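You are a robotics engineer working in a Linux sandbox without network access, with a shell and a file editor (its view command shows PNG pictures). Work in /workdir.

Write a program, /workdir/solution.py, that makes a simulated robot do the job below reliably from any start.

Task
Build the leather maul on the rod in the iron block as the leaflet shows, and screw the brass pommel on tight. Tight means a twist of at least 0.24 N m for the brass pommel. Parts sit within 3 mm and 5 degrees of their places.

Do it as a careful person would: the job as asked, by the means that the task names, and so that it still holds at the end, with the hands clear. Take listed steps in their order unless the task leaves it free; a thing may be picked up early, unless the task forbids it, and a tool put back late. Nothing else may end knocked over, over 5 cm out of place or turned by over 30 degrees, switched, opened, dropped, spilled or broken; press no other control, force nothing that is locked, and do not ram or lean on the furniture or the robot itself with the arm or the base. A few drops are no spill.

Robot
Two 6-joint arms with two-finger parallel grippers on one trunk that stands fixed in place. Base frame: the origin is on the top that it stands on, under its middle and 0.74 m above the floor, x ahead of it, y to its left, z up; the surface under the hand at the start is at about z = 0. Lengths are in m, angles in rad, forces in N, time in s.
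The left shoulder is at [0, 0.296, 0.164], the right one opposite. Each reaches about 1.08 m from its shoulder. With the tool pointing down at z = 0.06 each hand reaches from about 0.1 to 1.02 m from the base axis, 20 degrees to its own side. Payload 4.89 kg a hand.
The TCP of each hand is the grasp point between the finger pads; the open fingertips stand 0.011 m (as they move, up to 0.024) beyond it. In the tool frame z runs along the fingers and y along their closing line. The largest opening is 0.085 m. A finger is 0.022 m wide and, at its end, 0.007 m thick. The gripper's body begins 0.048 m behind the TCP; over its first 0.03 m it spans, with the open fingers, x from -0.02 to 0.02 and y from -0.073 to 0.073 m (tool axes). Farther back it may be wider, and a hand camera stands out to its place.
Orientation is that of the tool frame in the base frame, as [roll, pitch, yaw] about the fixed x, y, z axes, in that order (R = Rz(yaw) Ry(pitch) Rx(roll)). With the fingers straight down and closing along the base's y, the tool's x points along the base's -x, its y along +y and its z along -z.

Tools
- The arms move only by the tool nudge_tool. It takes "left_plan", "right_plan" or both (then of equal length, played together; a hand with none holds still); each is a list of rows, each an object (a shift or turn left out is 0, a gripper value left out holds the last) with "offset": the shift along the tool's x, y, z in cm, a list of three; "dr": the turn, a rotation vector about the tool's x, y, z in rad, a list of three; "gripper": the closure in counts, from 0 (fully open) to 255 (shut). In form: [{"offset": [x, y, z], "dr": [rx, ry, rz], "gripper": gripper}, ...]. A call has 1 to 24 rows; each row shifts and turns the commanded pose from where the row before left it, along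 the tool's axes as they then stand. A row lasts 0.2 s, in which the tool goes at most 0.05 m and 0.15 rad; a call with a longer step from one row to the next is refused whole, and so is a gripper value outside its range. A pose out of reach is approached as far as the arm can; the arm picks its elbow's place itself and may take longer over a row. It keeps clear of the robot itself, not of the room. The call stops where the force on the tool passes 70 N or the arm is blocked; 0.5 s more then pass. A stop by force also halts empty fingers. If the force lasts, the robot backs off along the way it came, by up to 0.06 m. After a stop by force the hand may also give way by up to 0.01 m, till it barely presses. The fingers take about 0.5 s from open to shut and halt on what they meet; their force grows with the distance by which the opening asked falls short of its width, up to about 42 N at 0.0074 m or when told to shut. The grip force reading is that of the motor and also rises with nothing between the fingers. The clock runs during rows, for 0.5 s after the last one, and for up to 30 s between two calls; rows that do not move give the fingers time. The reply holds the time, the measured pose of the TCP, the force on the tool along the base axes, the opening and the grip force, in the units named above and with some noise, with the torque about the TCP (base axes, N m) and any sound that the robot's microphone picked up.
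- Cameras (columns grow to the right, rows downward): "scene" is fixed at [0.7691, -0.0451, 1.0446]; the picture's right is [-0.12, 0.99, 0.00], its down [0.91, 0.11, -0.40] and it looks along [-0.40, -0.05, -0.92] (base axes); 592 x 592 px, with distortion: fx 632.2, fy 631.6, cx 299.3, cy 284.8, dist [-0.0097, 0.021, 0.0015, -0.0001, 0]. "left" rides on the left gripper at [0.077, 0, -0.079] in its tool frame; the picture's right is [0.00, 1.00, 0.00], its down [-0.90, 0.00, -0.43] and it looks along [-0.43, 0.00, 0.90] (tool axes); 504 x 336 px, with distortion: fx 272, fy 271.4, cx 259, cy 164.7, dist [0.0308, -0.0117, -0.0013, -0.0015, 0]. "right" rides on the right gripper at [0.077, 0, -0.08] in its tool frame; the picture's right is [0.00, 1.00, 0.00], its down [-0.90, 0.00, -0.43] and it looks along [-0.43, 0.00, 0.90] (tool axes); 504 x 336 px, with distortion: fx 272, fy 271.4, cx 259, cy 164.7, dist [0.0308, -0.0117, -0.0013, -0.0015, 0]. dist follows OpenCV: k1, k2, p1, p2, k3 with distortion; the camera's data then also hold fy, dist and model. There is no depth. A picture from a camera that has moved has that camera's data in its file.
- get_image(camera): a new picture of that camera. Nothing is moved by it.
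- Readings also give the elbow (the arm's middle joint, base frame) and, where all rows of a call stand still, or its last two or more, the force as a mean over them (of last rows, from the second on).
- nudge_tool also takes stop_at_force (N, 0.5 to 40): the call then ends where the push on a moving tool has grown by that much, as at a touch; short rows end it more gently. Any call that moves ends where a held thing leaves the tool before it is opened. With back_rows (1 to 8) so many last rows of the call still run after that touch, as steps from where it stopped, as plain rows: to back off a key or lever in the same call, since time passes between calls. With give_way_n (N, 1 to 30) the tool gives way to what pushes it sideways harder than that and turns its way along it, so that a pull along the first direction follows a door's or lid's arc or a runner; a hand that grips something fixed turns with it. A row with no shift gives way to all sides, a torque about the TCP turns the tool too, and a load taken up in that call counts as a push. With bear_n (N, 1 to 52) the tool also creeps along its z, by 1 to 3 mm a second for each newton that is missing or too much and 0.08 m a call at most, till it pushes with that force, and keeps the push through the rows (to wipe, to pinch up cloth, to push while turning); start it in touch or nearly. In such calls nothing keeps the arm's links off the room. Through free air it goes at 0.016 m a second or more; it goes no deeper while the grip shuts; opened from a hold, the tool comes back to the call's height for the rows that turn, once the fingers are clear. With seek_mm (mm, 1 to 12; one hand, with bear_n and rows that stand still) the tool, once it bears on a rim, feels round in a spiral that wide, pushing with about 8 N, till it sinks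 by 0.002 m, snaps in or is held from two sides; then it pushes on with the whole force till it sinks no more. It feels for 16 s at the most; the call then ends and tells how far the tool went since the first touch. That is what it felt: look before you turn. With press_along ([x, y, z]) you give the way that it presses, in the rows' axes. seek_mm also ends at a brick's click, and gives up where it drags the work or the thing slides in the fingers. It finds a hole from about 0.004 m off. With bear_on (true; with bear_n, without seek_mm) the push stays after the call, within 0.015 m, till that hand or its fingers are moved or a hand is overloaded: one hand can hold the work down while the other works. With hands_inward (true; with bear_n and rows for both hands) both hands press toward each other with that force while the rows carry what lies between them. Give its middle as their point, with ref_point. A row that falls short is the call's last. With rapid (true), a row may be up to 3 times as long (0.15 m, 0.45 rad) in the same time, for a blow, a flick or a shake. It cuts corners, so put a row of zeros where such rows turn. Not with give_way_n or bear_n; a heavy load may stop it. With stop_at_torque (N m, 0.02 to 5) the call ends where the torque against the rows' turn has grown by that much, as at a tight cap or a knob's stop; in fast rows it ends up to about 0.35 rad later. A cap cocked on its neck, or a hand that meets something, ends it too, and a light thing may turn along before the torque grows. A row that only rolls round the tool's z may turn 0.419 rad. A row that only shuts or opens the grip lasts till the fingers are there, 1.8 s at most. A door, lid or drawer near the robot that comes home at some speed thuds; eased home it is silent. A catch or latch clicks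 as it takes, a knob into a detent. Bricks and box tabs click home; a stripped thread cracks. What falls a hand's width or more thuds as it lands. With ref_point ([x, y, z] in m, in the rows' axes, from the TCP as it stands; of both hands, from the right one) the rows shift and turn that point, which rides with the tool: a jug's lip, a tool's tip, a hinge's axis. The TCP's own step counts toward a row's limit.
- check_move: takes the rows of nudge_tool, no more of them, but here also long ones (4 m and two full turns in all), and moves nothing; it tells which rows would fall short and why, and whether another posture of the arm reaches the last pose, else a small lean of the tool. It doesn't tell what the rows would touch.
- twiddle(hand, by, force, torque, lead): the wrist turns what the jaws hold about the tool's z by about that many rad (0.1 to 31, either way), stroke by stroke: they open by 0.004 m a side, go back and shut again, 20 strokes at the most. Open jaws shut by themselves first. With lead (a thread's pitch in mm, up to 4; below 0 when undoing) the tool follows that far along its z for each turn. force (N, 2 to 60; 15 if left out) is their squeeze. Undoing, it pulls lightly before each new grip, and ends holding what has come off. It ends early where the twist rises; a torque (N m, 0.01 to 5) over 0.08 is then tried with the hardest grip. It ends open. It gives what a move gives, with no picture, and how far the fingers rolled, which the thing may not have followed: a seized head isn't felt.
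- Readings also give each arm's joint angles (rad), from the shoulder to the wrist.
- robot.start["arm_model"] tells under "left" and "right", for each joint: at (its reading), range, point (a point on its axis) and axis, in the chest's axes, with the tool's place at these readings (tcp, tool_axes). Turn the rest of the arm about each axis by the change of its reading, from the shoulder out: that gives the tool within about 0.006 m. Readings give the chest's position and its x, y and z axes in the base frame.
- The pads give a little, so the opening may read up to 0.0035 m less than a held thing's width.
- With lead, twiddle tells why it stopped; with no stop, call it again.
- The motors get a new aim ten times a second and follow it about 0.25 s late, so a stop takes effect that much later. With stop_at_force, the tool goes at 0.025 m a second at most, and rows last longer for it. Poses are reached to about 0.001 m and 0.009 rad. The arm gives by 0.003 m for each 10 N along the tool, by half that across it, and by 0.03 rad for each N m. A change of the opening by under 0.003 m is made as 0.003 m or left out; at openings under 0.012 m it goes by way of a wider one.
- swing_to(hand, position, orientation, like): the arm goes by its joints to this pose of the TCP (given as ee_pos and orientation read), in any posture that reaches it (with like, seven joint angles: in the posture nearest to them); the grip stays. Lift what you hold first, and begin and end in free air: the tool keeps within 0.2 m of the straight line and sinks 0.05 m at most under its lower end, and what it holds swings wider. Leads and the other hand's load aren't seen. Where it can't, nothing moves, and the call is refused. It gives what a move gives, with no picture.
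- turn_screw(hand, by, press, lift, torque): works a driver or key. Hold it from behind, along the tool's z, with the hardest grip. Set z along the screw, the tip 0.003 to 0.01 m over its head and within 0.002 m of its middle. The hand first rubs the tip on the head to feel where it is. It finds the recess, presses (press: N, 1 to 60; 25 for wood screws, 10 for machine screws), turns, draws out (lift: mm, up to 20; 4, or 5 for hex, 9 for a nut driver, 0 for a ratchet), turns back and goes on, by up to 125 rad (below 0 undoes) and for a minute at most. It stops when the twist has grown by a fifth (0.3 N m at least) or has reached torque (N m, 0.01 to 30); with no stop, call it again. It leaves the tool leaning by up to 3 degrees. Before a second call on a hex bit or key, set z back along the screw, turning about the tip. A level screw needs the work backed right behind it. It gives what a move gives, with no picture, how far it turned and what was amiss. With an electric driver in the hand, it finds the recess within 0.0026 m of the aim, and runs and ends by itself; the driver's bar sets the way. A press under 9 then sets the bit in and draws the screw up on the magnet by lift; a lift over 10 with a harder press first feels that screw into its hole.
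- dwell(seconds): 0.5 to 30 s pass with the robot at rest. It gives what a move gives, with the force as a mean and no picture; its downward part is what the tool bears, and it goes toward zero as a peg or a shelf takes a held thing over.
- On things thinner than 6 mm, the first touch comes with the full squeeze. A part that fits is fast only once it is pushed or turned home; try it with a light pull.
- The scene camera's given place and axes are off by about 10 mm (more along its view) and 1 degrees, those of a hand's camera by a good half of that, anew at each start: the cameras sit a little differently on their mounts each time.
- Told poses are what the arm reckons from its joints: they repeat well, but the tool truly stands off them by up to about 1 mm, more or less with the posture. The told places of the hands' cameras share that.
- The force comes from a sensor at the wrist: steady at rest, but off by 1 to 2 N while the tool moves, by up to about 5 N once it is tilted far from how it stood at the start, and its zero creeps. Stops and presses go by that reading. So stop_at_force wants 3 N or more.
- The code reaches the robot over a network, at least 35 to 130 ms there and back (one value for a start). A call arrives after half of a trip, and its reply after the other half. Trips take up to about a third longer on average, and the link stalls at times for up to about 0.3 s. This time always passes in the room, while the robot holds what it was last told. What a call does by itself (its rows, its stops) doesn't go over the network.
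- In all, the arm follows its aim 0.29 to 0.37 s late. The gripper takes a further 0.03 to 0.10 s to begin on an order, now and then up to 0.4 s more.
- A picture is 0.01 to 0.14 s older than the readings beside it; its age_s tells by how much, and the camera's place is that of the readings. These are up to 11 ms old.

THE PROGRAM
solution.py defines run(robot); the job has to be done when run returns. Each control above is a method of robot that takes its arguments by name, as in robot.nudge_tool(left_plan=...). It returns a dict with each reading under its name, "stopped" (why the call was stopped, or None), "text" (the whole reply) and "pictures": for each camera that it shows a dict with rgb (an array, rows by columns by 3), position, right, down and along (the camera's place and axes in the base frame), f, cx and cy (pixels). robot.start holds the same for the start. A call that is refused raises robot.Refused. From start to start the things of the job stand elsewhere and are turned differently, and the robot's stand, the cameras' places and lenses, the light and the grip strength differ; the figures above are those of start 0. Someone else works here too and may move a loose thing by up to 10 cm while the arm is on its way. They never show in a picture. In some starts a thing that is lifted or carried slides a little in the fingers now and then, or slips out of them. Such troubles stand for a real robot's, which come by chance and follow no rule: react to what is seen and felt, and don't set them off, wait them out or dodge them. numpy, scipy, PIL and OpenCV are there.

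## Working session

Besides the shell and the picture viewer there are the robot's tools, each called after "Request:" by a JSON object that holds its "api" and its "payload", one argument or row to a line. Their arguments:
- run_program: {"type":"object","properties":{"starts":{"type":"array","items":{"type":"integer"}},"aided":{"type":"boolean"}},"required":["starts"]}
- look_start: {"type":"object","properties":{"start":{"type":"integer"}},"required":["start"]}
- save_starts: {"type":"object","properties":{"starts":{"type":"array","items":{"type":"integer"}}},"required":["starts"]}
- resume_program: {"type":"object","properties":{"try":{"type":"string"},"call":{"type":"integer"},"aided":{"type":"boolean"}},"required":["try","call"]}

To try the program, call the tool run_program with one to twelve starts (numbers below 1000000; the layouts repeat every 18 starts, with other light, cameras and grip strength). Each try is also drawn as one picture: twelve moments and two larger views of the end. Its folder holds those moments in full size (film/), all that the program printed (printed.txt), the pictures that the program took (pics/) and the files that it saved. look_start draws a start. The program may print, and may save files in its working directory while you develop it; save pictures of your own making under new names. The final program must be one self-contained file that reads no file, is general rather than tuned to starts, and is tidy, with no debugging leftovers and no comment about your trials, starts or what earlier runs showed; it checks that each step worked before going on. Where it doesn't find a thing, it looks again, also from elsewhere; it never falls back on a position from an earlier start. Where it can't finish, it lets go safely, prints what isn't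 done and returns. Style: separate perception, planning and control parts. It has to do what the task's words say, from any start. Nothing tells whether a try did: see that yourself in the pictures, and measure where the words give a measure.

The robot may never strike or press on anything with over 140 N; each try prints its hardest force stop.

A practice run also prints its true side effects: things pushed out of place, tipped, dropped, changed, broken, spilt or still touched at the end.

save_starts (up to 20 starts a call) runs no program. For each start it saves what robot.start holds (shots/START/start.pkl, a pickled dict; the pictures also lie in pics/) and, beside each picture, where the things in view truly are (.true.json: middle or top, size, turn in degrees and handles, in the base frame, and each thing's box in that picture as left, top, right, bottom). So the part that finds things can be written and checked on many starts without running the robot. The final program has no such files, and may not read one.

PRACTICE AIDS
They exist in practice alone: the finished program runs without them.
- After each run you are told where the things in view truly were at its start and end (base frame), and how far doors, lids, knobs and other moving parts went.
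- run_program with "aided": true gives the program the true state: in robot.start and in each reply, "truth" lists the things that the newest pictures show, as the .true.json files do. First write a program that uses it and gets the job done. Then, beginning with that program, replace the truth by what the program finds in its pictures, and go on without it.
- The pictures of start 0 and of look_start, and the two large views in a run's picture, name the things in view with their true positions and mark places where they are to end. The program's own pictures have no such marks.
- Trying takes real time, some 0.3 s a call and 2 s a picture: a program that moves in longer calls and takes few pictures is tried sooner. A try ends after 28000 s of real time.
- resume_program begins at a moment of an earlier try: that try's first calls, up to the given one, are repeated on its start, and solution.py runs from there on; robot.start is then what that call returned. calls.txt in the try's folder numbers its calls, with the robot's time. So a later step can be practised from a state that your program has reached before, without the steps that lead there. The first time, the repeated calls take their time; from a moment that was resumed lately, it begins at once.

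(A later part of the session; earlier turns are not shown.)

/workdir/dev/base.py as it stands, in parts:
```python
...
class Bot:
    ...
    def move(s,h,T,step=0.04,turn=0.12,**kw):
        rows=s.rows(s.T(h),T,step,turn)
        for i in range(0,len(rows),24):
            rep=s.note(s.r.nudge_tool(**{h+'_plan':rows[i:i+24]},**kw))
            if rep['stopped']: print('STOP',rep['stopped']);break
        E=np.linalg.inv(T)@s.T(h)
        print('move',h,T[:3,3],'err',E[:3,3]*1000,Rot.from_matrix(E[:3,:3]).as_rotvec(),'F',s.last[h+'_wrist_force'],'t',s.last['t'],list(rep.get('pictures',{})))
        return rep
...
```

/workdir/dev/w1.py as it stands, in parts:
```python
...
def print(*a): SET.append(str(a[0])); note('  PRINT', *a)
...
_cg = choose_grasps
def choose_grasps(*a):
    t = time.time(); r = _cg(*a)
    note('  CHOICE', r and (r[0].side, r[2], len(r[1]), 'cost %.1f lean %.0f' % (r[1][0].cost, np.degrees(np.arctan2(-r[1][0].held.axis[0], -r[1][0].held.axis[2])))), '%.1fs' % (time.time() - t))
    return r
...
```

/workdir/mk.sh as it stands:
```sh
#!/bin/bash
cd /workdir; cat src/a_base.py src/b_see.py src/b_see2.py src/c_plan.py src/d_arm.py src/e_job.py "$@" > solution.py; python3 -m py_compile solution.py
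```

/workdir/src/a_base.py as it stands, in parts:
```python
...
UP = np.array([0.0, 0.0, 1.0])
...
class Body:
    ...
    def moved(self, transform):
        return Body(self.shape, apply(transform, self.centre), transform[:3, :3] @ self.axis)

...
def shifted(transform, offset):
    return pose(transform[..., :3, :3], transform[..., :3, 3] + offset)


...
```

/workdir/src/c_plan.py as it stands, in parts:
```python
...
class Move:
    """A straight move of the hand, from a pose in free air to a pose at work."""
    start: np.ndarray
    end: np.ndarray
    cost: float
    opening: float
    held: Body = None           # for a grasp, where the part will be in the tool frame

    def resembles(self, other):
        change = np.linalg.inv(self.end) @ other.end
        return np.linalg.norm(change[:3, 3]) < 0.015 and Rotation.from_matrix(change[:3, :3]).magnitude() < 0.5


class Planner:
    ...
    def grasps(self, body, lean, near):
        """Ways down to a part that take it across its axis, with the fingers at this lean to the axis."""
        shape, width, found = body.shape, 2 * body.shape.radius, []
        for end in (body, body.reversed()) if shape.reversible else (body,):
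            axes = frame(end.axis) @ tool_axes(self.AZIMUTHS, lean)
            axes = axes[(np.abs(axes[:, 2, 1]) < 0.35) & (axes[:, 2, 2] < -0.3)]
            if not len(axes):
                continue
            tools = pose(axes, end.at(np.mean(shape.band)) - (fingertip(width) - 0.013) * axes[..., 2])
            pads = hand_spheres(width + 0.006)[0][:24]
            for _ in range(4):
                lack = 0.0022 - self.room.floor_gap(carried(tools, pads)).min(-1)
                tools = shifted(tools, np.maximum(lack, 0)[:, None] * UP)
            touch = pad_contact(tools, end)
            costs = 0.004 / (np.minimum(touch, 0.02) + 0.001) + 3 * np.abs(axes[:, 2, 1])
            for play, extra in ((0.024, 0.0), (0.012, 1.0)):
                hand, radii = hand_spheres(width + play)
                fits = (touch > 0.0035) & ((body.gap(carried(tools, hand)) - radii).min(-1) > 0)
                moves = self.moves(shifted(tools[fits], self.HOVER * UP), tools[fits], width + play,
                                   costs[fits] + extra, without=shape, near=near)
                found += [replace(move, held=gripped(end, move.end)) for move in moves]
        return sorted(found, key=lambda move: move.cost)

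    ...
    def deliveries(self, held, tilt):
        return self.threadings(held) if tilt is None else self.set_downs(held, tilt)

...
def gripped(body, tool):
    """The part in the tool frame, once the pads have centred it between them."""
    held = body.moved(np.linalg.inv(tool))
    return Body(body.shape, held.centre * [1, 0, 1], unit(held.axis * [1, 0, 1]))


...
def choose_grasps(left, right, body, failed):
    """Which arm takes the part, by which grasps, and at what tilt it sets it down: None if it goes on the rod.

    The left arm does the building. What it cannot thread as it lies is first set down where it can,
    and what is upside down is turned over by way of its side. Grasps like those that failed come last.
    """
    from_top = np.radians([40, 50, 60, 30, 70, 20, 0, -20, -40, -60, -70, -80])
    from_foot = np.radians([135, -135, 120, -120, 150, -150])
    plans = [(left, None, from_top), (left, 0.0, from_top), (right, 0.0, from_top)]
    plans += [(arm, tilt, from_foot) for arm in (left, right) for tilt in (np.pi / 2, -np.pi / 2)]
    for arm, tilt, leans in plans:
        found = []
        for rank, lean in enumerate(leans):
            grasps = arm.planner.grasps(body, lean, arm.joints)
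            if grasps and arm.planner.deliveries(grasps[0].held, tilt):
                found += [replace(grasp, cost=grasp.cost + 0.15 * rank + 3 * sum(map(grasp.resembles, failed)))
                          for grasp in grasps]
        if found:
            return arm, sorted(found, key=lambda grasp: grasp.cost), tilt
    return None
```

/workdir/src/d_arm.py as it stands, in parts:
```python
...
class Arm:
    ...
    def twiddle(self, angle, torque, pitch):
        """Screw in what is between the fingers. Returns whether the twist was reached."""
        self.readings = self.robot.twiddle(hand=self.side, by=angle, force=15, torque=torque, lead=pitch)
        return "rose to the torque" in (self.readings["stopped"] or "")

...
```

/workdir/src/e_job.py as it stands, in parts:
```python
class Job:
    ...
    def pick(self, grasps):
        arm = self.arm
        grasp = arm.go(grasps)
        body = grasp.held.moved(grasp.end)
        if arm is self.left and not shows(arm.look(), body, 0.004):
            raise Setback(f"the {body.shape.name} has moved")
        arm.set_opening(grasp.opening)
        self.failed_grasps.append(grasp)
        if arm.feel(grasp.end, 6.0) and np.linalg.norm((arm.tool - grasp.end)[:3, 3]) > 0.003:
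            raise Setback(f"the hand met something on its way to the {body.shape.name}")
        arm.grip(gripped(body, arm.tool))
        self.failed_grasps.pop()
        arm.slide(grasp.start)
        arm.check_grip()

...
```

```bash
cd /workdir && for k in 4 5 7 9; do echo == $k; grep -E "HELD|ENTERED|CHOICE|SURVEY|PRINT|twiddle|heard" runs/012_start$k/detail.txt | cut -c1-150 | awk '/CHOICE/{printf "%s",$0;next}/HELD/{printf "%s",$0;next}{print}'; done; grep -h SHOWS runs/012_start*/detail.txt | sort -k11 -n -r | head -6;  grep -h SHOWS runs/012_start*/detail.txt | sort -k9 -n | head -6; grep -h SHOWS runs/012_start*/detail.txt | sort -k7 -n | head -6; sed -n 1,22p runs/012_start4/detail.txt | cut -c1-160
```

```text
== 4
  SURVEY rod err [1.  0.2] mount [-2.2  0.4 -4.9] [('maul', 1.0), ('collar', 1.0), ('brown', 0.0), ('black', 1.0), ('green', 1.0), ('pommel', 1.0)]
  CHOICE ('left', None, 30, 'cost 1.1 lean 40') 0.2s  HELD maul head slid (tool) [ 0.4 -0.1  0.6] lean 40 true tilt 0  ENTERED after 1 foot [  0.3  -0.3 212.9]
  CHOICE ('left', None, 218, 'cost 1.5 lean 40') 0.5s  HELD brass collar slid (tool) [-0.3  0.3  0.9] lean 41 true tilt 0  ENTERED after 1 foot [  0.2   0.3 212.2]
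  CHOICE ('left', None, 82, 'cost 1.4 lean 50') 0.2s  HELD brown grip slid (tool) [ 0.2  0.2 -0.2] lean 50 true tilt 180  ENTERED after 1 foot [  0.9  -0.  212. ]
  CHOICE ('left', None, 18, 'cost 1.9 lean 60') 0.1s  HELD black grip slid (tool) [ 0.1 -0.1 -0.1] lean 60 true tilt 180  ENTERED after 1 foot [ -0.5   0.2 212.1]
  CHOICE ('left', None, 198, 'cost 1.6 lean 40') 0.4s  HELD green grip slid (tool) [ 0.4  0.2 -0.3] lean 40 true tilt 1  ENTERED after 1 foot [ -0.4   0.3 212.3]
  CHOICE ('left', None, 12, 'cost 1.2 lean 40') 0.1s  HELD brass pommel slid (tool) [ 1.2 -0.2 -0.2] lean 40 true tilt 1  ENTERED after 1 foot [  0.2  -0.7 226.3]
    #207 twiddle  ['fingers rolled: 18.326', 'strokes: 7'] p [ 488.9 -202.6  247.8] F [0.8, -1.2, 0.3] w 0.0512
    #208 twiddle the twist at the wrist rose to the torque asked for ['fingers rolled: 7.121', 'strokes: 6'] p [ 488.2 -202.9  246.2] F [0.4, -0.4, 0.
== 5
  SURVEY rod err [0.1 1.2] mount [ 1.4  0.7 -1.1] [('maul', 2.0), ('collar', 1.0), ('brown', 1.0), ('black', 3.0), ('green', 1.0), ('pommel', 1.0)]
  CHOICE ('left', None, 86, 'cost 1.3 lean 50') 0.3s  HELD maul head slid (tool) [-0.9 -0.1  1.1] lean 50 true tilt 0  ENTERED after 1 foot [ -0.2  -0.4 212.4]
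  CHOICE ('left', None, 124, 'cost 1.8 lean 40') 0.4s  HELD brass collar slid (tool) [-0.  -0.7  0. ] lean 40 true tilt 1  ENTERED after 1 foot [ -0.2  -0.2 211.8]
  CHOICE ('left', None, 240, 'cost 0.9 lean 40') 0.6s  HELD brown grip slid (tool) [-0.5  0.4  1.1] lean 40 true tilt 1  ENTERED after 1 foot [ -0.2  -0.4 212.3]
  CHOICE ('left', None, 10, 'cost 1.2 lean 40') 0.1s  HELD black grip slid (tool) [-0.5 -1.3  1. ] lean 40 true tilt 0  ENTERED after 1 foot [  0.1   0.1 217.1]
  CHOICE ('left', None, 201, 'cost 1.9 lean 30') 0.4s  PRINT Setback: the green grip has moved
  SURVEY rod err [0.  1.3] mount [ 1.7  0.9 -1.9] [('green', 2.0), ('pommel', 2.0)]
  CHOICE ('left', None, 180, 'cost 1.6 lean 40') 0.4s  HELD green grip slid (tool) [-0.8  0.4  0.8] lean 40 true tilt 0  ENTERED after 1 foot [  0.1   0.1 211.8]
  CHOICE ('left', None, 274, 'cost 1.7 lean 40') 0.4s  HELD brass pommel slid (tool) [-0.1 -0.6  1. ] lean 40 true tilt 4  ENTERED after 1 foot [ -0.3  -0.1 226.5]
    #239 twiddle  ['fingers rolled: 18.5', 'strokes: 7'] p [ 489.3 -209.2  248.8] F [-0.1, 0.5, 0.1] w 0.0511
    #240 twiddle the twist at the wrist rose to the torque asked for ['fingers rolled: 7.016', 'strokes: 6'] p [ 489.2 -208.5  247.2] F [0.3, 0.5, 0.6
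== 7
  SURVEY rod err [ 0.1 -0.1] mount [ 9.2 -2.  19.1] [('maul', 1.0), ('collar', 1.0), ('brown', 1.0), ('black', 1.0), ('green', 2.0), ('pommel', 2.0)]
  CHOICE ('left', None, 68, 'cost 1.1 lean 40') 0.4s  HELD maul head slid (tool) [ 0.2 -0.1  0.9] lean 40 true tilt 0  ENTERED after 1 foot [  0.1   0.4 212.7]
  CHOICE ('left', None, 181, 'cost 1.5 lean 40') 0.5s  HELD brass collar slid (tool) [1.  0.3 0.1] lean 40 true tilt 0  ENTERED after 1 foot [ -0.6  -0.3 211.4]
  CHOICE ('left', None, 214, 'cost 1.0 lean 40') 0.6s  HELD brown grip slid (tool) [-0.2 -0.5 -0.5] lean 40 true tilt 0  ENTERED after 1 foot [  0.2   0.1 211.1]
  CHOICE ('left', None, 310, 'cost 1.4 lean 40') 0.5s  HELD black grip slid (tool) [-0.5  0.  -0.6] lean 40 true tilt 0  ENTERED after 1 foot [ -0.   -0.1 211.2]
  CHOICE ('left', None, 164, 'cost 1.2 lean 40') 0.3s  HELD green grip slid (tool) [0.9 0.  1.2] lean 40 true tilt 1  ENTERED after 1 foot [  0.3  -0.3 212.6]
  CHOICE ('left', None, 252, 'cost 1.5 lean 40') 0.4s  PRINT Setback: the brass pommel has moved
  SURVEY rod err [0.4 0.2] mount [ 9.  -2.3 19.4] [('pommel', 1.0)]
  CHOICE ('left', None, 178, 'cost 1.3 lean 40') 0.4s  HELD brass pommel slid (tool) [0.1 0.3 0.3] lean 40 true tilt 0  ENTERED after 1 foot [ -0.4   0.  226.3]
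    #236 twiddle  ['fingers rolled: 18.5', 'strokes: 7'] p [ 405.9 -137.2  248. ] F [-0.2, 0.4, 0.1] w 0.0512
    #237 twiddle the twist at the wrist rose to the torque asked for ['fingers rolled: 6.702', 'strokes: 5'] p [ 405.7 -137.5  246.5] F [-0.2, -0.2, -
== 9
  SURVEY rod err [0.5 0.7] mount [-3.2  1.9  2.1] [('maul', 1.0), ('collar', 0.0), ('brown', 0.0), ('black', 1.0), ('green', 1.0), ('pommel', 1.0)]
  CHOICE ('left', None, 18, 'cost 3.1 lean 40') 0.3s  HELD maul head slid (tool) [0.2 0.  2. ] lean 40 true tilt 0  ENTERED after 1 foot [ -0.5  -0.4 213.6]
  CHOICE ('left', None, 232, 'cost 1.3 lean 40') 0.5s  HELD brass collar slid (tool) [ 0.7 -0.3 -0.3] lean 40 true tilt 1  ENTERED after 1 foot [ -0.9   0.1 212.2]
  CHOICE ('left', None, 189, 'cost 0.9 lean 40') 0.5s  HELD brown grip slid (tool) [0.2 0.4 1.1] lean 40 true tilt 0  ENTERED after 1 foot [  0.5   0.1 212.4]
  CHOICE ('left', None, 64, 'cost 1.1 lean 40') 0.2s  HELD black grip slid (tool) [-0.   0.6  1.8] lean 40 true tilt 0  ENTERED after 1 foot [ -0.6   0.2 212.9]
  CHOICE ('left', None, 176, 'cost 2.2 lean 20') 0.4s  HELD green grip slid (tool) [ 0.1 -0.1  0.4] lean 20 true tilt 0  ENTERED after 1 foot [  0.1  -0.1 212.3]
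  CHOICE ('left', None, 108, 'cost 1.0 lean 40') 0.3s  PRINT Setback: stopped in row 5 (left hand): the held thing left the tool; the commanded pose is now the measured one
  SURVEY rod err [0.7 0.5] mount [-3.3  1.4  2.2] [('pommel', 0.0)]
  CHOICE ('left', None, 108, 'cost 1.0 lean 40') 0.3s  HELD brass pommel slid (tool) [-0.2 -0.3  0.2] lean 40 true tilt 0  ENTERED after 1 foot [  0.2  -0.2 226.3]
    #244 twiddle  ['fingers rolled: 18.151', 'strokes: 7'] p [ 497.2 -169.9  249.4] F [-0.3, 1.4, -0.8] w 0.0512
    #245 twiddle the twist at the wrist rose to the torque asked for ['fingers rolled: 7.243', 'strokes: 5'] p [ 497.1 -170.7  247.7] F [0.6, 1.3, 0.0
  SHOWS True pick brass pommel col 0.88 sup 0.46 aside 3.5 true off [ 1.1  2.4 -0.3]
  SHOWS True pick brass collar col 0.86 sup 0.53 aside 2.5 true off [ 1.5  1.8 -0.4]
  SHOWS True tighten brass pommel col 0.88 sup 0.45 aside 1.7 true off [-0.4 -0.2 -0.5]
  SHOWS False pick brass pommel col 0.00 sup 0.06 aside 1.1 true off [ 62.7 -38.7  -5.1]
  SHOWS True check_seat maul head col 0.85 sup 0.54 aside 0.9 true off [ 0.5 -0.7  0. ]
  SHOWS True check_seat green grip col 0.72 sup 0.51 aside 0.9 true off [ 0.5 -0.7  0. ]
  SHOWS False pick brass pommel col 0.00 sup 0.06 aside 1.1 true off [ 62.7 -38.7  -5.1]
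  SHOWS False pick green grip col 0.00 sup 0.07 aside 0.9 true off [  8.2 -52.6   0.6]
  SHOWS True pick brass pommel col 0.74 sup 0.40 aside 0.8 true off [0.5 0.5 0.2]
  SHOWS True pick black grip col 0.80 sup 0.45 aside 0.6 true off [-0.1 -0.3  0.3]
  SHOWS True tighten brass pommel col 0.88 sup 0.45 aside 1.7 true off [-0.4 -0.2 -0.5]
  SHOWS True pick brass pommel col 0.88 sup 0.46 aside 3.5 true off [ 1.1  2.4 -0.3]
  SHOWS False pick brass pommel col 0.00 sup 0.06 aside 1.1 true off [ 62.7 -38.7  -5.1]
  SHOWS False pick green grip col 0.00 sup 0.07 aside 0.9 true off [  8.2 -52.6   0.6]
  SHOWS True check_seat brass collar col 0.72 sup 0.54 aside 0.2 true off [-0.  -0.2 -0. ]
  SHOWS True check_seat brass collar col 0.72 sup 0.54 aside 0.4 true off [ 0.9  0.1 -0. ]
  SHOWS True check_seat brass collar col 0.72 sup 0.57 aside 0.4 true off [-0.1 -0.2  0. ]
  SHOWS True check_seat green grip col 0.72 sup 0.51 aside 0.9 true off [ 0.5 -0.7  0. ]
#0 t0 put_on left maul head
#3 t4 survey left
  SURVEY rod err [1.  0.2] mount [-2.2  0.4 -4.9] [('maul', 1.0), ('collar', 1.0), ('brown', 0.0), ('black', 1.0), ('green', 1.0), ('pommel', 1.0)]
#28 t42 locate left maul head
  AT maul head [ 596.3 -363.    44.8] err [0.3 0.  0.8] tilt 0 0
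  CHOICE ('left', None, 30, 'cost 1.1 lean 40') 0.2s
#34 t74 pick left
  SHOWS True pick maul head col 0.90 sup 0.61 aside 0.4 true off [-0.3 -0.  -0.8]
#41 t86 thread left
#43 t91 enter left
  HELD maul head slid (tool) [ 0.4 -0.1  0.6] lean 40 true tilt 0
    #46 nudge_tool stopped in row 14 (left hand): FORCE [] p [ 492.  -194.4  282.2] F [0.1, 0.8, 0.0] w 0.0556
  ENTERED after 1 foot [  0.3  -0.3 212.9]
    #52 nudge_tool stopped in row 3 (left hand): FORCE [] p [ 485.2 -198.2   90.7] F [0.1, 1.2, 1.1] w 0.0556
#54 t118 check_seat left maul head
  SHOWS True check_seat maul head col 0.89 sup 0.60 aside 0.5 true off [-1.   0.8 -0. ]
#57 t120 put_on left brass collar
#57 t120 locate left brass collar
  AT brass collar [376.6 -21.6  16.5] err [ 0.6 -0.6  0.5] tilt 0 0
  CHOICE ('left', None, 218, 'cost 1.5 lean 40') 0.5s
#63 t128 pick left
  SHOWS True pick brass collar col 0.86 sup 0.55 aside 0.7 true off [-0.6  0.6 -0.5]
```

```bash
cd /workdir && python3 - <<'E'
s=open('src/c_plan.py').read()
s=s.replace("    held: Body = None           # for a grasp, where the part will be in the tool frame\n","    part: Body = None           # what a grasp takes\n")
s=s.replace("found += [replace(move, held=gripped(end, move.end)) for move in moves]","found += [replace(move, part=end) for move in moves]")
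s=s.replace("arm.planner.deliveries(grasps[0].held, tilt)","arm.planner.deliveries(gripped(grasps[0].part, grasps[0].end), tilt)")
s=s.replace("tools = shifted(tools, np.maximum(lack, 0)[:, None] * UP)","tools = shifted(tools, np.maximum(lack, 0)[:, None] * (UP - axes[:, 2:, 1] * axes[..., 1]))")
open('src/c_plan.py','w').write(s)
s=open('src/e_job.py').read()
s=s.replace("        body = grasp.held.moved(grasp.end)\n","        body = grasp.part\n")
open('src/e_job.py','w').write(s)
s=open('dev/w1.py').read()
s=s.replace("t = time.time(); r = _cg(*a)\n","t = time.time(); r = _cg(*a); h = r and gripped(r[1][0].part, r[1][0].end)\n").replace("r[1][0].held.axis","h.axis")
open('dev/w1.py','w').write(s)
E
./mk.sh
```

```text
(no output)
```

Request:
{"api": "run_program", "payload": {
  "starts": [12]
}}

```text
start 12: the program ran to its end; ended at 565 s after 241 calls; force stops 0; side effects: none; picture: runs/013_start12/film.png
truly, at the start (base frame, m): maul head middle [0.541, -0.31, 0.044], turned 22.0 degrees; brass collar middle [0.342, -0.038, 0.016], turned -107.0 degrees; brown leather grip middle [0.3, 0.024, 0.025], turned 45.0 degrees; black leather grip middle [0.72, -0.224, 0.016], turned -120.0 degrees; green leather grip middle [0.353, -0.194, 0.025], turned -145.0 degrees; brass pommel middle [0.643, -0.235, 0.022], turned 54.0 degrees; maul rod middle [0.444, -0.126, 0.125], turned 137.0 degrees; iron block middle [0.444, -0.126, 0.023], turned 137.0 degrees; maul board middle [0.451, -0.118, 0.005], turned 137.0 degrees
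truly, at the end (base frame, m): maul head middle [0.445, -0.126, 0.075], turned 92.0 degrees; brass collar middle [0.445, -0.126, 0.117], turned -94.0 degrees; brown leather grip middle [0.444, -0.126, 0.14], turned 46.0 degrees; black leather grip middle [0.445, -0.126, 0.172], turned 174.0 degrees; green leather grip middle [0.444, -0.125, 0.204], turned -155.0 degrees; brass pommel middle [0.445, -0.126, 0.232], turned 59.0 degrees; iron block middle [0.445, -0.126, 0.023], turned 137.0 degrees; maul board middle [0.451, -0.118, 0.005], turned 137.0 degrees; maul leaflet middle [0.199, -0.267, 0.133], turned 133.0 degrees
Setback: stopped in row 7 (left hand): the held thing left the tool; the commanded pose is now the measured one
```

View /workdir/runs/013_start12/film.png

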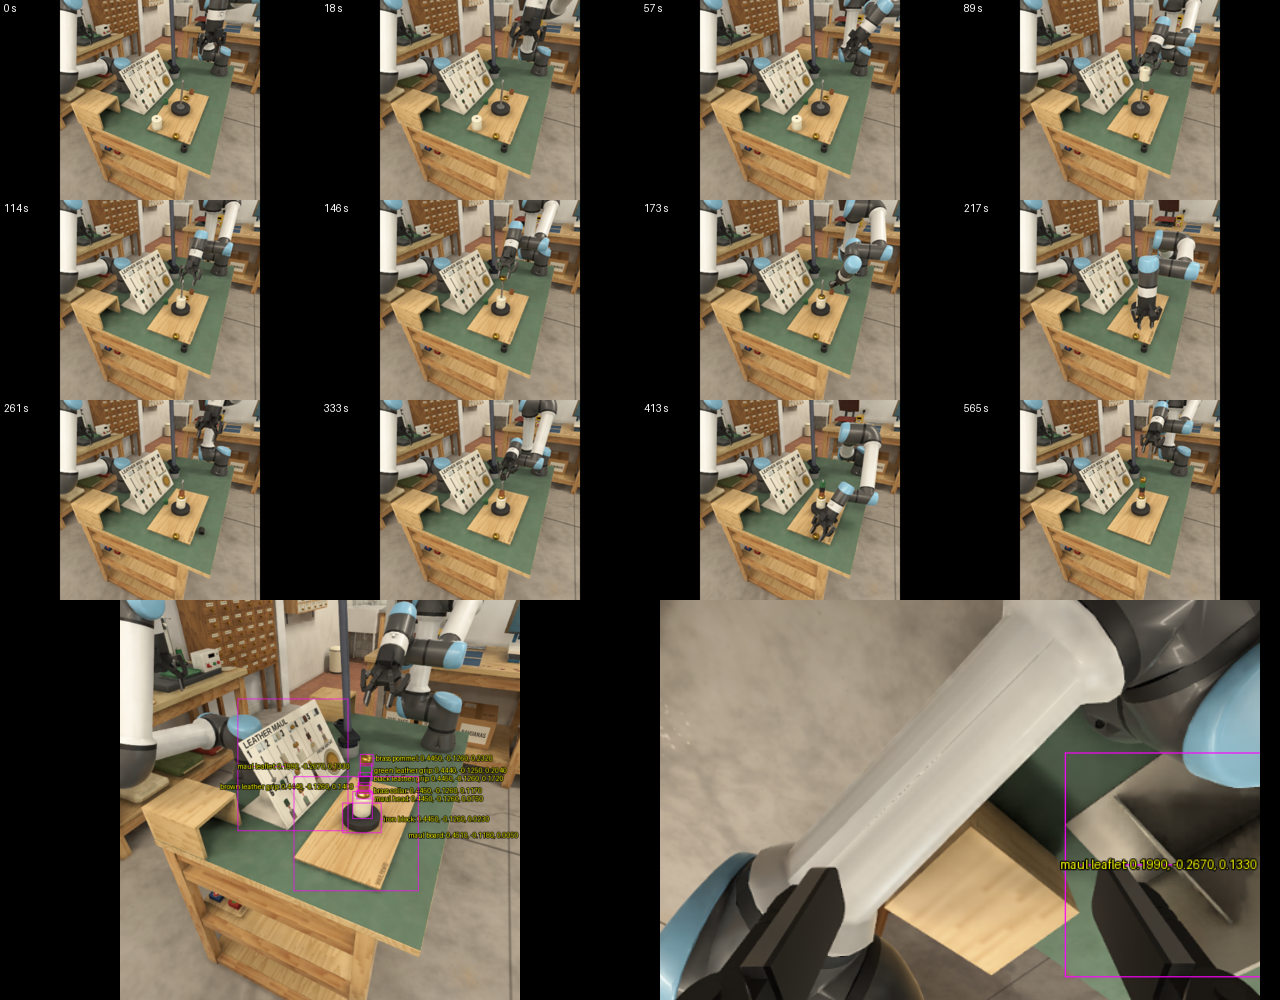

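```bash
cd /workdir && cp solution.py baseline1.py; tail -12 runs/013_start12/calls.txt; ls runs/013_start12/pics | tail -4; ls runs/013_start12/film
```

```text
230 434.9 s check_move
231 437.4 s nudge_tool
232 438.4 s nudge_tool
233 441.7 s nudge_tool
234 508.1 s twiddle
235 556.9 s twiddle
236 557.9 s nudge_tool
237 559.4 s nudge_tool
238 559.9 s check_move
239 563.0 s nudge_tool
240 563.1 s get_image
241 565.0 s nudge_tool
266_left.json
266_left.png
280_left.json
280_left.png
00_0s.png
01_18s.png
02_57s.png
03_89s.png
04_114s.png
05_146s.png
06_173s.png
07_217s.png
08_261s.png
09_333s.png
10_413s.png
11_565s.png
```

```bash
cd /workdir && cat > solution.py <<'E'
def run(robot):
    def yaw():
        t={t['name']:t for t in robot.get_image(camera='left')['truth']}
        return [(t[n]['yaw'],t[n].get('foot_top_z')) for n in('brass pommel','green leather grip','iron block') if n in t]
    print(yaw())
    for tq in (0.1,0.1,0.16,0.24,0.32,0.32,0.4,0.5,0.7,1.0):
        r=robot.twiddle(hand='left',by=10,force=15,torque=tq,lead=1.5)
        print(tq,r['stopped'],[l for l in r['text'].split('\n') if l and not l.startswith(('left','right','chest','t:','stopped'))],yaw())
E
```

```text
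(no output)
```

Request:
{"api": "resume_program", "payload": {
  "try": "013_start12",
  "call": 234,
  "aided": true
}}

```text
start 12: the program ran to its end; ended at 806 s after 21 calls; force stops 0; side effects: none; picture: runs/014_start12/film.png
truly, at the start (base frame, m): maul head middle [0.541, -0.31, 0.044], turned 22.0 degrees; brass collar middle [0.342, -0.038, 0.016], turned -107.0 degrees; brown leather grip middle [0.3, 0.024, 0.025], turned 45.0 degrees; black leather grip middle [0.72, -0.224, 0.016], turned -120.0 degrees; green leather grip middle [0.353, -0.194, 0.025], turned -145.0 degrees; brass pommel middle [0.643, -0.235, 0.022], turned 54.0 degrees; maul rod middle [0.444, -0.126, 0.125], turned 137.0 degrees; iron block middle [0.444, -0.126, 0.023], turned 137.0 degrees; maul board middle [0.451, -0.118, 0.005], turned 137.0 degrees
truly, at the end (base frame, m): maul head middle [0.445, -0.126, 0.075], turned 88.0 degrees; brass collar middle [0.445, -0.126, 0.117], turned -98.0 degrees; brown leather grip middle [0.444, -0.126, 0.14], turned 42.0 degrees; black leather grip middle [0.445, -0.126, 0.172], turned 170.0 degrees; green leather grip middle [0.444, -0.126, 0.204], turned -160.0 degrees; brass pommel middle [0.445, -0.126, 0.232], turned 53.0 degrees; iron block middle [0.445, -0.126, 0.023], turned 136.0 degrees; maul board middle [0.451, -0.119, 0.005], turned 137.0 degrees; maul leaflet middle [0.199, -0.267, 0.133], turned 133.0 degrees
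[(116.0, [0.222, 0.247]), (-156.0, [0.188, 0.22]), (137.0, [0.009, 0.037])]
0.1 the twist at the wrist rose to the torque asked for ['fingers rolled: 6.667', 'strokes: 5'] [(74.0, [0.22, 0.245]), (-157.0, [0.188, 0.22]), (137.0, [0.009, 0.037])]
0.1 the twist at the wrist rose to the torque asked for ['fingers rolled: 0.017', 'strokes: 2'] [(66.0, [0.22, 0.245]), (-157.0, [0.188, 0.22]), (137.0, [0.009, 0.037])]
0.16 the twist at the wrist rose to the torque asked for ['fingers rolled: 0.0', 'strokes: 2'] [(62.0, [0.22, 0.245]), (-156.0, [0.188, 0.22]), (137.0, [0.009, 0.037])]
0.24 the twist at the wrist rose to the torque asked for ['fingers rolled: 0.105', 'strokes: 2'] [(62.0, [0.22, 0.245]), (-156.0, [0.188, 0.22]), (137.0, [0.009, 0.037])]
0.32 the twist at the wrist rose to the torque asked for ['fingers rolled: 0.908', 'strokes: 2'] [(61.0, [0.22, 0.245]), (-157.0, [0.188, 0.22]), (137.0, [0.009, 0.037])]
0.32 the twist at the wrist rose to the torque asked for ['fingers rolled: 0.436', 'strokes: 2'] [(60.0, [0.22, 0.245]), (-157.0, [0.188, 0.22]), (137.0, [0.009, 0.037])]
0.4 the twist at the wrist rose to the torque asked for ['fingers rolled: 1.047', 'strokes: 2'] [(62.0, [0.22, 0.245]), (-156.0, [0.188, 0.22]), (137.0, [0.009, 0.037])]
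0.5 None ['fingers rolled: 10.001', 'strokes: 4'] [(54.0, [0.22, 0.245]), (-159.0, [0.188, 0.22]), (137.0, [0.009, 0.037])]
0.7 None ['fingers rolled: 10.001', 'strokes: 5'] [(54.0, [0.22, 0.245]), (-159.0, [0.188, 0.22]), (137.0, [0.009, 0.037])]
1.0 None ['fingers rolled: 10.001', 'strokes: 9'] [(53.0, [0.22, 0.245]), (-160.0, [0.188, 0.22]), (136.0, [0.009, 0.037])]
```

```bash
cd /workdir && cat > solution.py <<'E'
def run(robot):
    def yaw():
        t={t['name']:t for t in robot.get_image(camera='left')['truth']}
        return t['brass pommel']['yaw']-t['green leather grip']['yaw']
    print(yaw())
    r=robot.nudge_tool(left_plan=[{'gripper':255}]);print(r['left_grasp_force'],r['left_torque'])
    for sign,n in((1,12),(-1,26)):
        out=[]
        for k in range(n):
            r=robot.nudge_tool(left_plan=[{'dr':[0,0,sign*.03]}]+[{'offset':[0,0,0]}]*2)
            out.append((r['left_torque'][2],yaw()))
        print(out)
E
```

```text
(no output)
```

Request:
{"api": "resume_program", "payload": {
  "try": "013_start12",
  "call": 235,
  "aided": true
}}

```text
start 12: the program ran to its end; ended at 613 s after 78 calls; force stops 0; side effects: maul pommel is still touched; picture: runs/015_start12/film.png
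truly, at the start (base frame, m): maul head middle [0.541, -0.31, 0.044], turned 22.0 degrees; brass collar middle [0.342, -0.038, 0.016], turned -107.0 degrees; brown leather grip middle [0.3, 0.024, 0.025], turned 45.0 degrees; black leather grip middle [0.72, -0.224, 0.016], turned -120.0 degrees; green leather grip middle [0.353, -0.194, 0.025], turned -145.0 degrees; brass pommel middle [0.643, -0.235, 0.022], turned 54.0 degrees; maul rod middle [0.444, -0.126, 0.125], turned 137.0 degrees; iron block middle [0.444, -0.126, 0.023], turned 137.0 degrees; maul board middle [0.451, -0.118, 0.005], turned 137.0 degrees
truly, at the end (base frame, m): maul head middle [0.445, -0.126, 0.075], turned 94.0 degrees; brass collar middle [0.445, -0.126, 0.117], turned -92.0 degrees; brown leather grip middle [0.445, -0.126, 0.14], turned 49.0 degrees; black leather grip middle [0.445, -0.126, 0.172], turned 176.0 degrees; green leather grip middle [0.444, -0.126, 0.204], turned -153.0 degrees; brass pommel middle [0.445, -0.126, 0.232], turned 62.0 degrees; iron block middle [0.445, -0.126, 0.023], turned 137.0 degrees; maul board middle [0.451, -0.118, 0.005], turned 137.0 degrees; maul leaflet middle [0.199, -0.267, 0.133], turned 133.0 degrees
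214.0
25.7 [-0.03, 0.05, -0.01]
[(0.06, 214.0), (0.2, 215.0), (0.27, 215.0), (0.3, 215.0), (0.25, 215.0), (0.26, 215.0), (0.26, 215.0), (0.24, 214.0), (0.23, 214.0), (0.21, 214.0), (0.18, 214.0), (0.16, 214.0)]
[(-0.06, 214.0), (-0.06, 214.0), (-0.06, 214.0), (-0.23, 214.0), (-0.19, 214.0), (-0.18, 214.0), (-0.14, 214.0), (0.0, 214.0), (-0.14, 214.0), (-0.15, 214.0), (-0.12, 214.0), (-0.12, 214.0), (-0.13, 214.0), (-0.14, 214.0), (-0.13, 214.0), (-0.23, 214.0), (-0.29, 215.0), (-0.29, 215.0), (-0.29, 215.0), (-0.27, 215.0), (-0.24, 215.0), (-0.22, 215.0), (-0.21, 215.0), (-0.19, 215.0), (-0.17, 215.0), (-0.13, 215.0)]
```

```bash
cd /workdir && ./mk.sh && wc -l solution.py && diff solution.py baseline1.py && cat mk.sh && cat src/e_job.py
```

```text
1306 solution.py
#!/bin/bash
cd /workdir; cat src/a_base.py src/b_see.py src/b_see2.py src/c_plan.py src/d_arm.py src/e_job.py "$@" > solution.py; python3 -m py_compile solution.py


class Job:
    """The steps of the build, each of them checked before the next."""
    TRIES = 14
    TORQUE, PITCH_MM = 0.32, 1.5
    # Views of the whole place: azimuth and lean in degrees; the target's height, distance and shift to the side.
    OVERVIEWS = ((45, -20, 0.05, 0.42, 0.12), (135, -10, 0.05, 0.38, -0.12), (-135, -10, 0.05, 0.38, 0.12),
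                 (-45, 20, 0.12, 0.26, -0.12), (45, 30, 0.12, 0.26, 0.1), (-110, 30, 0.12, 0.26, -0.1))

    def __init__(self, robot):
        self.robot, self.room = robot, Room()
        self.left, self.right = (Arm(robot, side, self.room) for side in ("left", "right"))
        self.arm = self.left        # the arm at work
        self.surveys = 0
        self.failed_grasps = []
        self.tight = False

    def build(self):
        for shape in LEAFLET_ORDER:
            self.persist(lambda: self.put_on(shape), lambda: shape in self.room.threaded)
        self.persist(self.tighten, lambda: self.tight)

    def persist(self, step, done):
        """Repeat a step until it is done, getting clear after each setback."""
        for _ in range(self.TRIES):
            try:
                step()
            except (Setback, self.robot.Refused) as setback:
                print(f"Setback: {setback}")
                self.get_clear()
            if done():
                return
        raise Setback("too many setbacks")

    def use(self, arm):
        """Make room for this arm."""
        self.arm, other = arm, self.right if arm is self.left else self.left
        other.planner.other_arm = arm.spheres()
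        other.park()
        arm.planner.other_arm = other.spheres()

    # Looking

    def find_stand(self):
        """The stand's rough place: from the scene camera if that shows it, else by a sweep over the table."""
        seen = find_block(View(self.robot.get_image(camera="scene")["pictures"]["scene"]))
        spots = [spot for spot in (self.room.rod, seen) if spot is not None]
        for spot in spots + list(lattice([0.45, 0.7], [0.0, -0.3, 0.3], [0.0])):
            view = self.left.look_at(spot, 0.45, np.radians(-10))
            rod = find_block(view)
            if rod is not None:
                self.left.light = view.light
                return rod
        raise Setback("the iron block is not in sight")

    def survey(self):
        """Find all things from pictures taken round the stand, from other sides each time. Calibrate the camera."""
        self.surveys += 1
        self.left.set_opening(FULL_OPENING)
        rod, views = self.find_stand(), []
        for azimuth, lean, height, standoff, aside in self.OVERVIEWS:
            azimuth, lean = np.radians([azimuth + 35 * (self.surveys - 1), lean])
            target = rod + height * UP + aside * heading(azimuth + np.pi / 2)
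            views.append(self.left.look_at(target, standoff, lean, azimuth))
        calibration = calibrate(views, replace(self.room, rod=rod))
        if calibration is None:
            raise Setback("the pictures of the stand disagree")
        rod, self.left.mount = calibration[0], self.left.mount @ calibration[1]
        board, leaflet = find_board(views, rod), find_leaflet(views, rod)
        if board is None or leaflet is None:
            raise Setback("the board or the leaflet is not in sight")
        self.room.rod, self.room.board, self.room.leaflet = rod, board, leaflet
        self.room.loose = find_parts(views, self.room)

    def locate(self, shape):
        """Make a part's place exact, with a close look from above and one from aside."""
        spot = self.room.loose[shape].centre
        views = [self.left.look_at(spot, 0.11 + shape.height, np.radians(lean)) for lean in (-10, 40)]
        body = find_part(views, self.room, shape, spot, 0.05)
        if body is None:
            raise Setback(f"the {shape.name} is no longer where it was")
        self.room.loose[shape] = body

    def check_seat(self, shape):
        """Look whether the part has arrived on the rod, and note it if so."""
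        seat = self.room.on_rod(shape, THREAD_START) if shape is POMMEL else self.room.seat(shape)
        arrived = shows(self.left.look_at(seat.centre, 0.13, np.radians(30)), seat, 0.004)
        if arrived:
            self.room.threaded.append(shape)
        return arrived

    # Handling

    def put_on(self, shape):
        """Thread a part on the rod or, where it lies badly for that, move it to a better place."""
        self.use(self.left)
        if shape not in self.room.loose:
            self.survey()
        if shape not in self.room.loose:
            if self.check_seat(shape):
                return
            raise Setback(f"the {shape.name} is not in sight")
        try:
            self.locate(shape)
            choice = choose_grasps(self.left, self.right, self.room.loose[shape], self.failed_grasps)
            if choice is None:
                raise Setback(f"neither arm can take the {shape.name}")
            arm, grasps, tilt = choice
            self.use(arm)
            self.pick(grasps)
        finally:
            del self.room.loose[shape]
        if tilt is not None:
            self.room.loose[shape] = self.set_down(arm.planner.set_downs(arm.held, tilt, arm.joints))
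            return
        self.thread()
        if not self.check_seat(shape):
            raise Setback(f"the {shape.name} is not in its place on the rod")

    def pick(self, grasps):
        arm = self.arm
        grasp = arm.go(grasps)
        body = grasp.part
        if arm is self.left and not shows(arm.look(), body, 0.004):
            raise Setback(f"the {body.shape.name} has moved")
        arm.set_opening(grasp.opening)
        self.failed_grasps.append(grasp)
        if arm.feel(grasp.end, 6.0) and np.linalg.norm((arm.tool - grasp.end)[:3, 3]) > 0.003:
            raise Setback(f"the hand met something on its way to the {body.shape.name}")
        arm.grip(gripped(body, arm.tool))
        self.failed_grasps.pop()
        arm.slide(grasp.start)
        arm.check_grip()

    def set_down(self, moves):
        """Put the held part down by the first of these moves that can be made. Returns it as it then rests."""
        arm = self.arm
        move = arm.go(moves)
        arm.feel(shifted(move.end, -0.012 * UP), 4.0)
        arm.check_grip()
        body = arm.held.moved(arm.tool)
        arm.release()
        arm.slide(move.start)
        return body

    def thread(self):
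        arm, shape = self.arm, self.arm.held.shape
        move = arm.go(arm.planner.threadings(arm.held, arm.joints))
        self.enter(0.003 if shape is POMMEL else 0.012)
        if shape is not POMMEL:
            arm.feel(arm.foot_at(self.room.seat(shape).at(-shape.height / 2 - 0.006)), 12.0)
        arm.release()
        arm.slide(shifted(arm.tool, (move.start - arm.tool)[2, 3] * UP))

    def enter(self, depth):
        """Get the held part that deep on the rod. It may have slid in the fingers, so this goes by touch.

        First its foot feels the rod's top beside the bore. Then it tries spots round about, until it sinks deeper.
        """
        arm, hover, name = self.arm, self.arm.foot_at(self.room.rod), self.arm.held.shape.name
        aside = unit(hover[:3, 1] * [1, 1, 0])

        def probe(offset, start, end):
            arm.slide(shifted(hover, offset + start * UP))
            arm.feel(shifted(hover, offset + end * UP), 7.0, step=0.002)
            arm.check_grip()
            return arm.foot[2]

        top = probe(0.007 * aside, ROD_TOP + 0.02, ROD_TOP - 0.012)
        if top < ROD_TOP - 0.008:
            raise Setback(f"the {name} does not meet the rod")
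        for offset in entry_offsets() @ [np.cross(UP, aside), aside]:
            arm.slide(shifted(arm.tool, (top + 0.004 - arm.foot[2]) * UP))
            if probe(offset, top + 0.004, top - depth - 0.008) < top - depth:
                return
        raise Setback(f"the {name} does not go on the rod")

    def tighten(self):
        """Take the pommel from above as it sits on the rod, and turn it until it is down and the twist is reached."""
        arm = self.arm
        move = arm.go(arm.planner.screwings(arm.joints))
        arm.set_opening(move.opening)
        if arm.feel(move.end, 6.0):
            raise Setback("the hand met something on its way to the pommel")
        twisted = any(arm.twiddle(20.0, self.TORQUE, self.PITCH_MM) for _ in range(3))
        arm.set_opening(move.opening)
        arm.slide(move.start)
        seat = self.room.seat(POMMEL)
        self.tight = twisted and shows(arm.look_at(seat.centre, 0.1, np.radians(50)), seat, 0.003)
        if not self.tight:
            raise Setback("the pommel is not down and tight")

    def get_clear(self):
        """Lift the hand out of its work, and put down what it still holds."""
        arm = self.arm
        if arm.tool[2, 3] < 0.35:
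            arm.rise(0.08)
        if arm.held is None:
            return
        try:
            arm.check_grip()
            tilts = np.radians([0, 90, -90, 180])
            self.set_down(sum((arm.planner.set_downs(arm.held, tilt, arm.joints)[:6] for tilt in tilts), []))
        except (Setback, self.robot.Refused):
            arm.lay_down()


def run(robot):
    job = Job(robot)
    try:
        job.build()
    except Setback as setback:
        missing = [shape.name for shape in LEAFLET_ORDER if shape not in job.room.threaded]
        print(f"Not done ({setback}). Not on the rod: {', '.join(missing) or 'nothing'}. The pommel is not tight.")
    job.get_clear()
```

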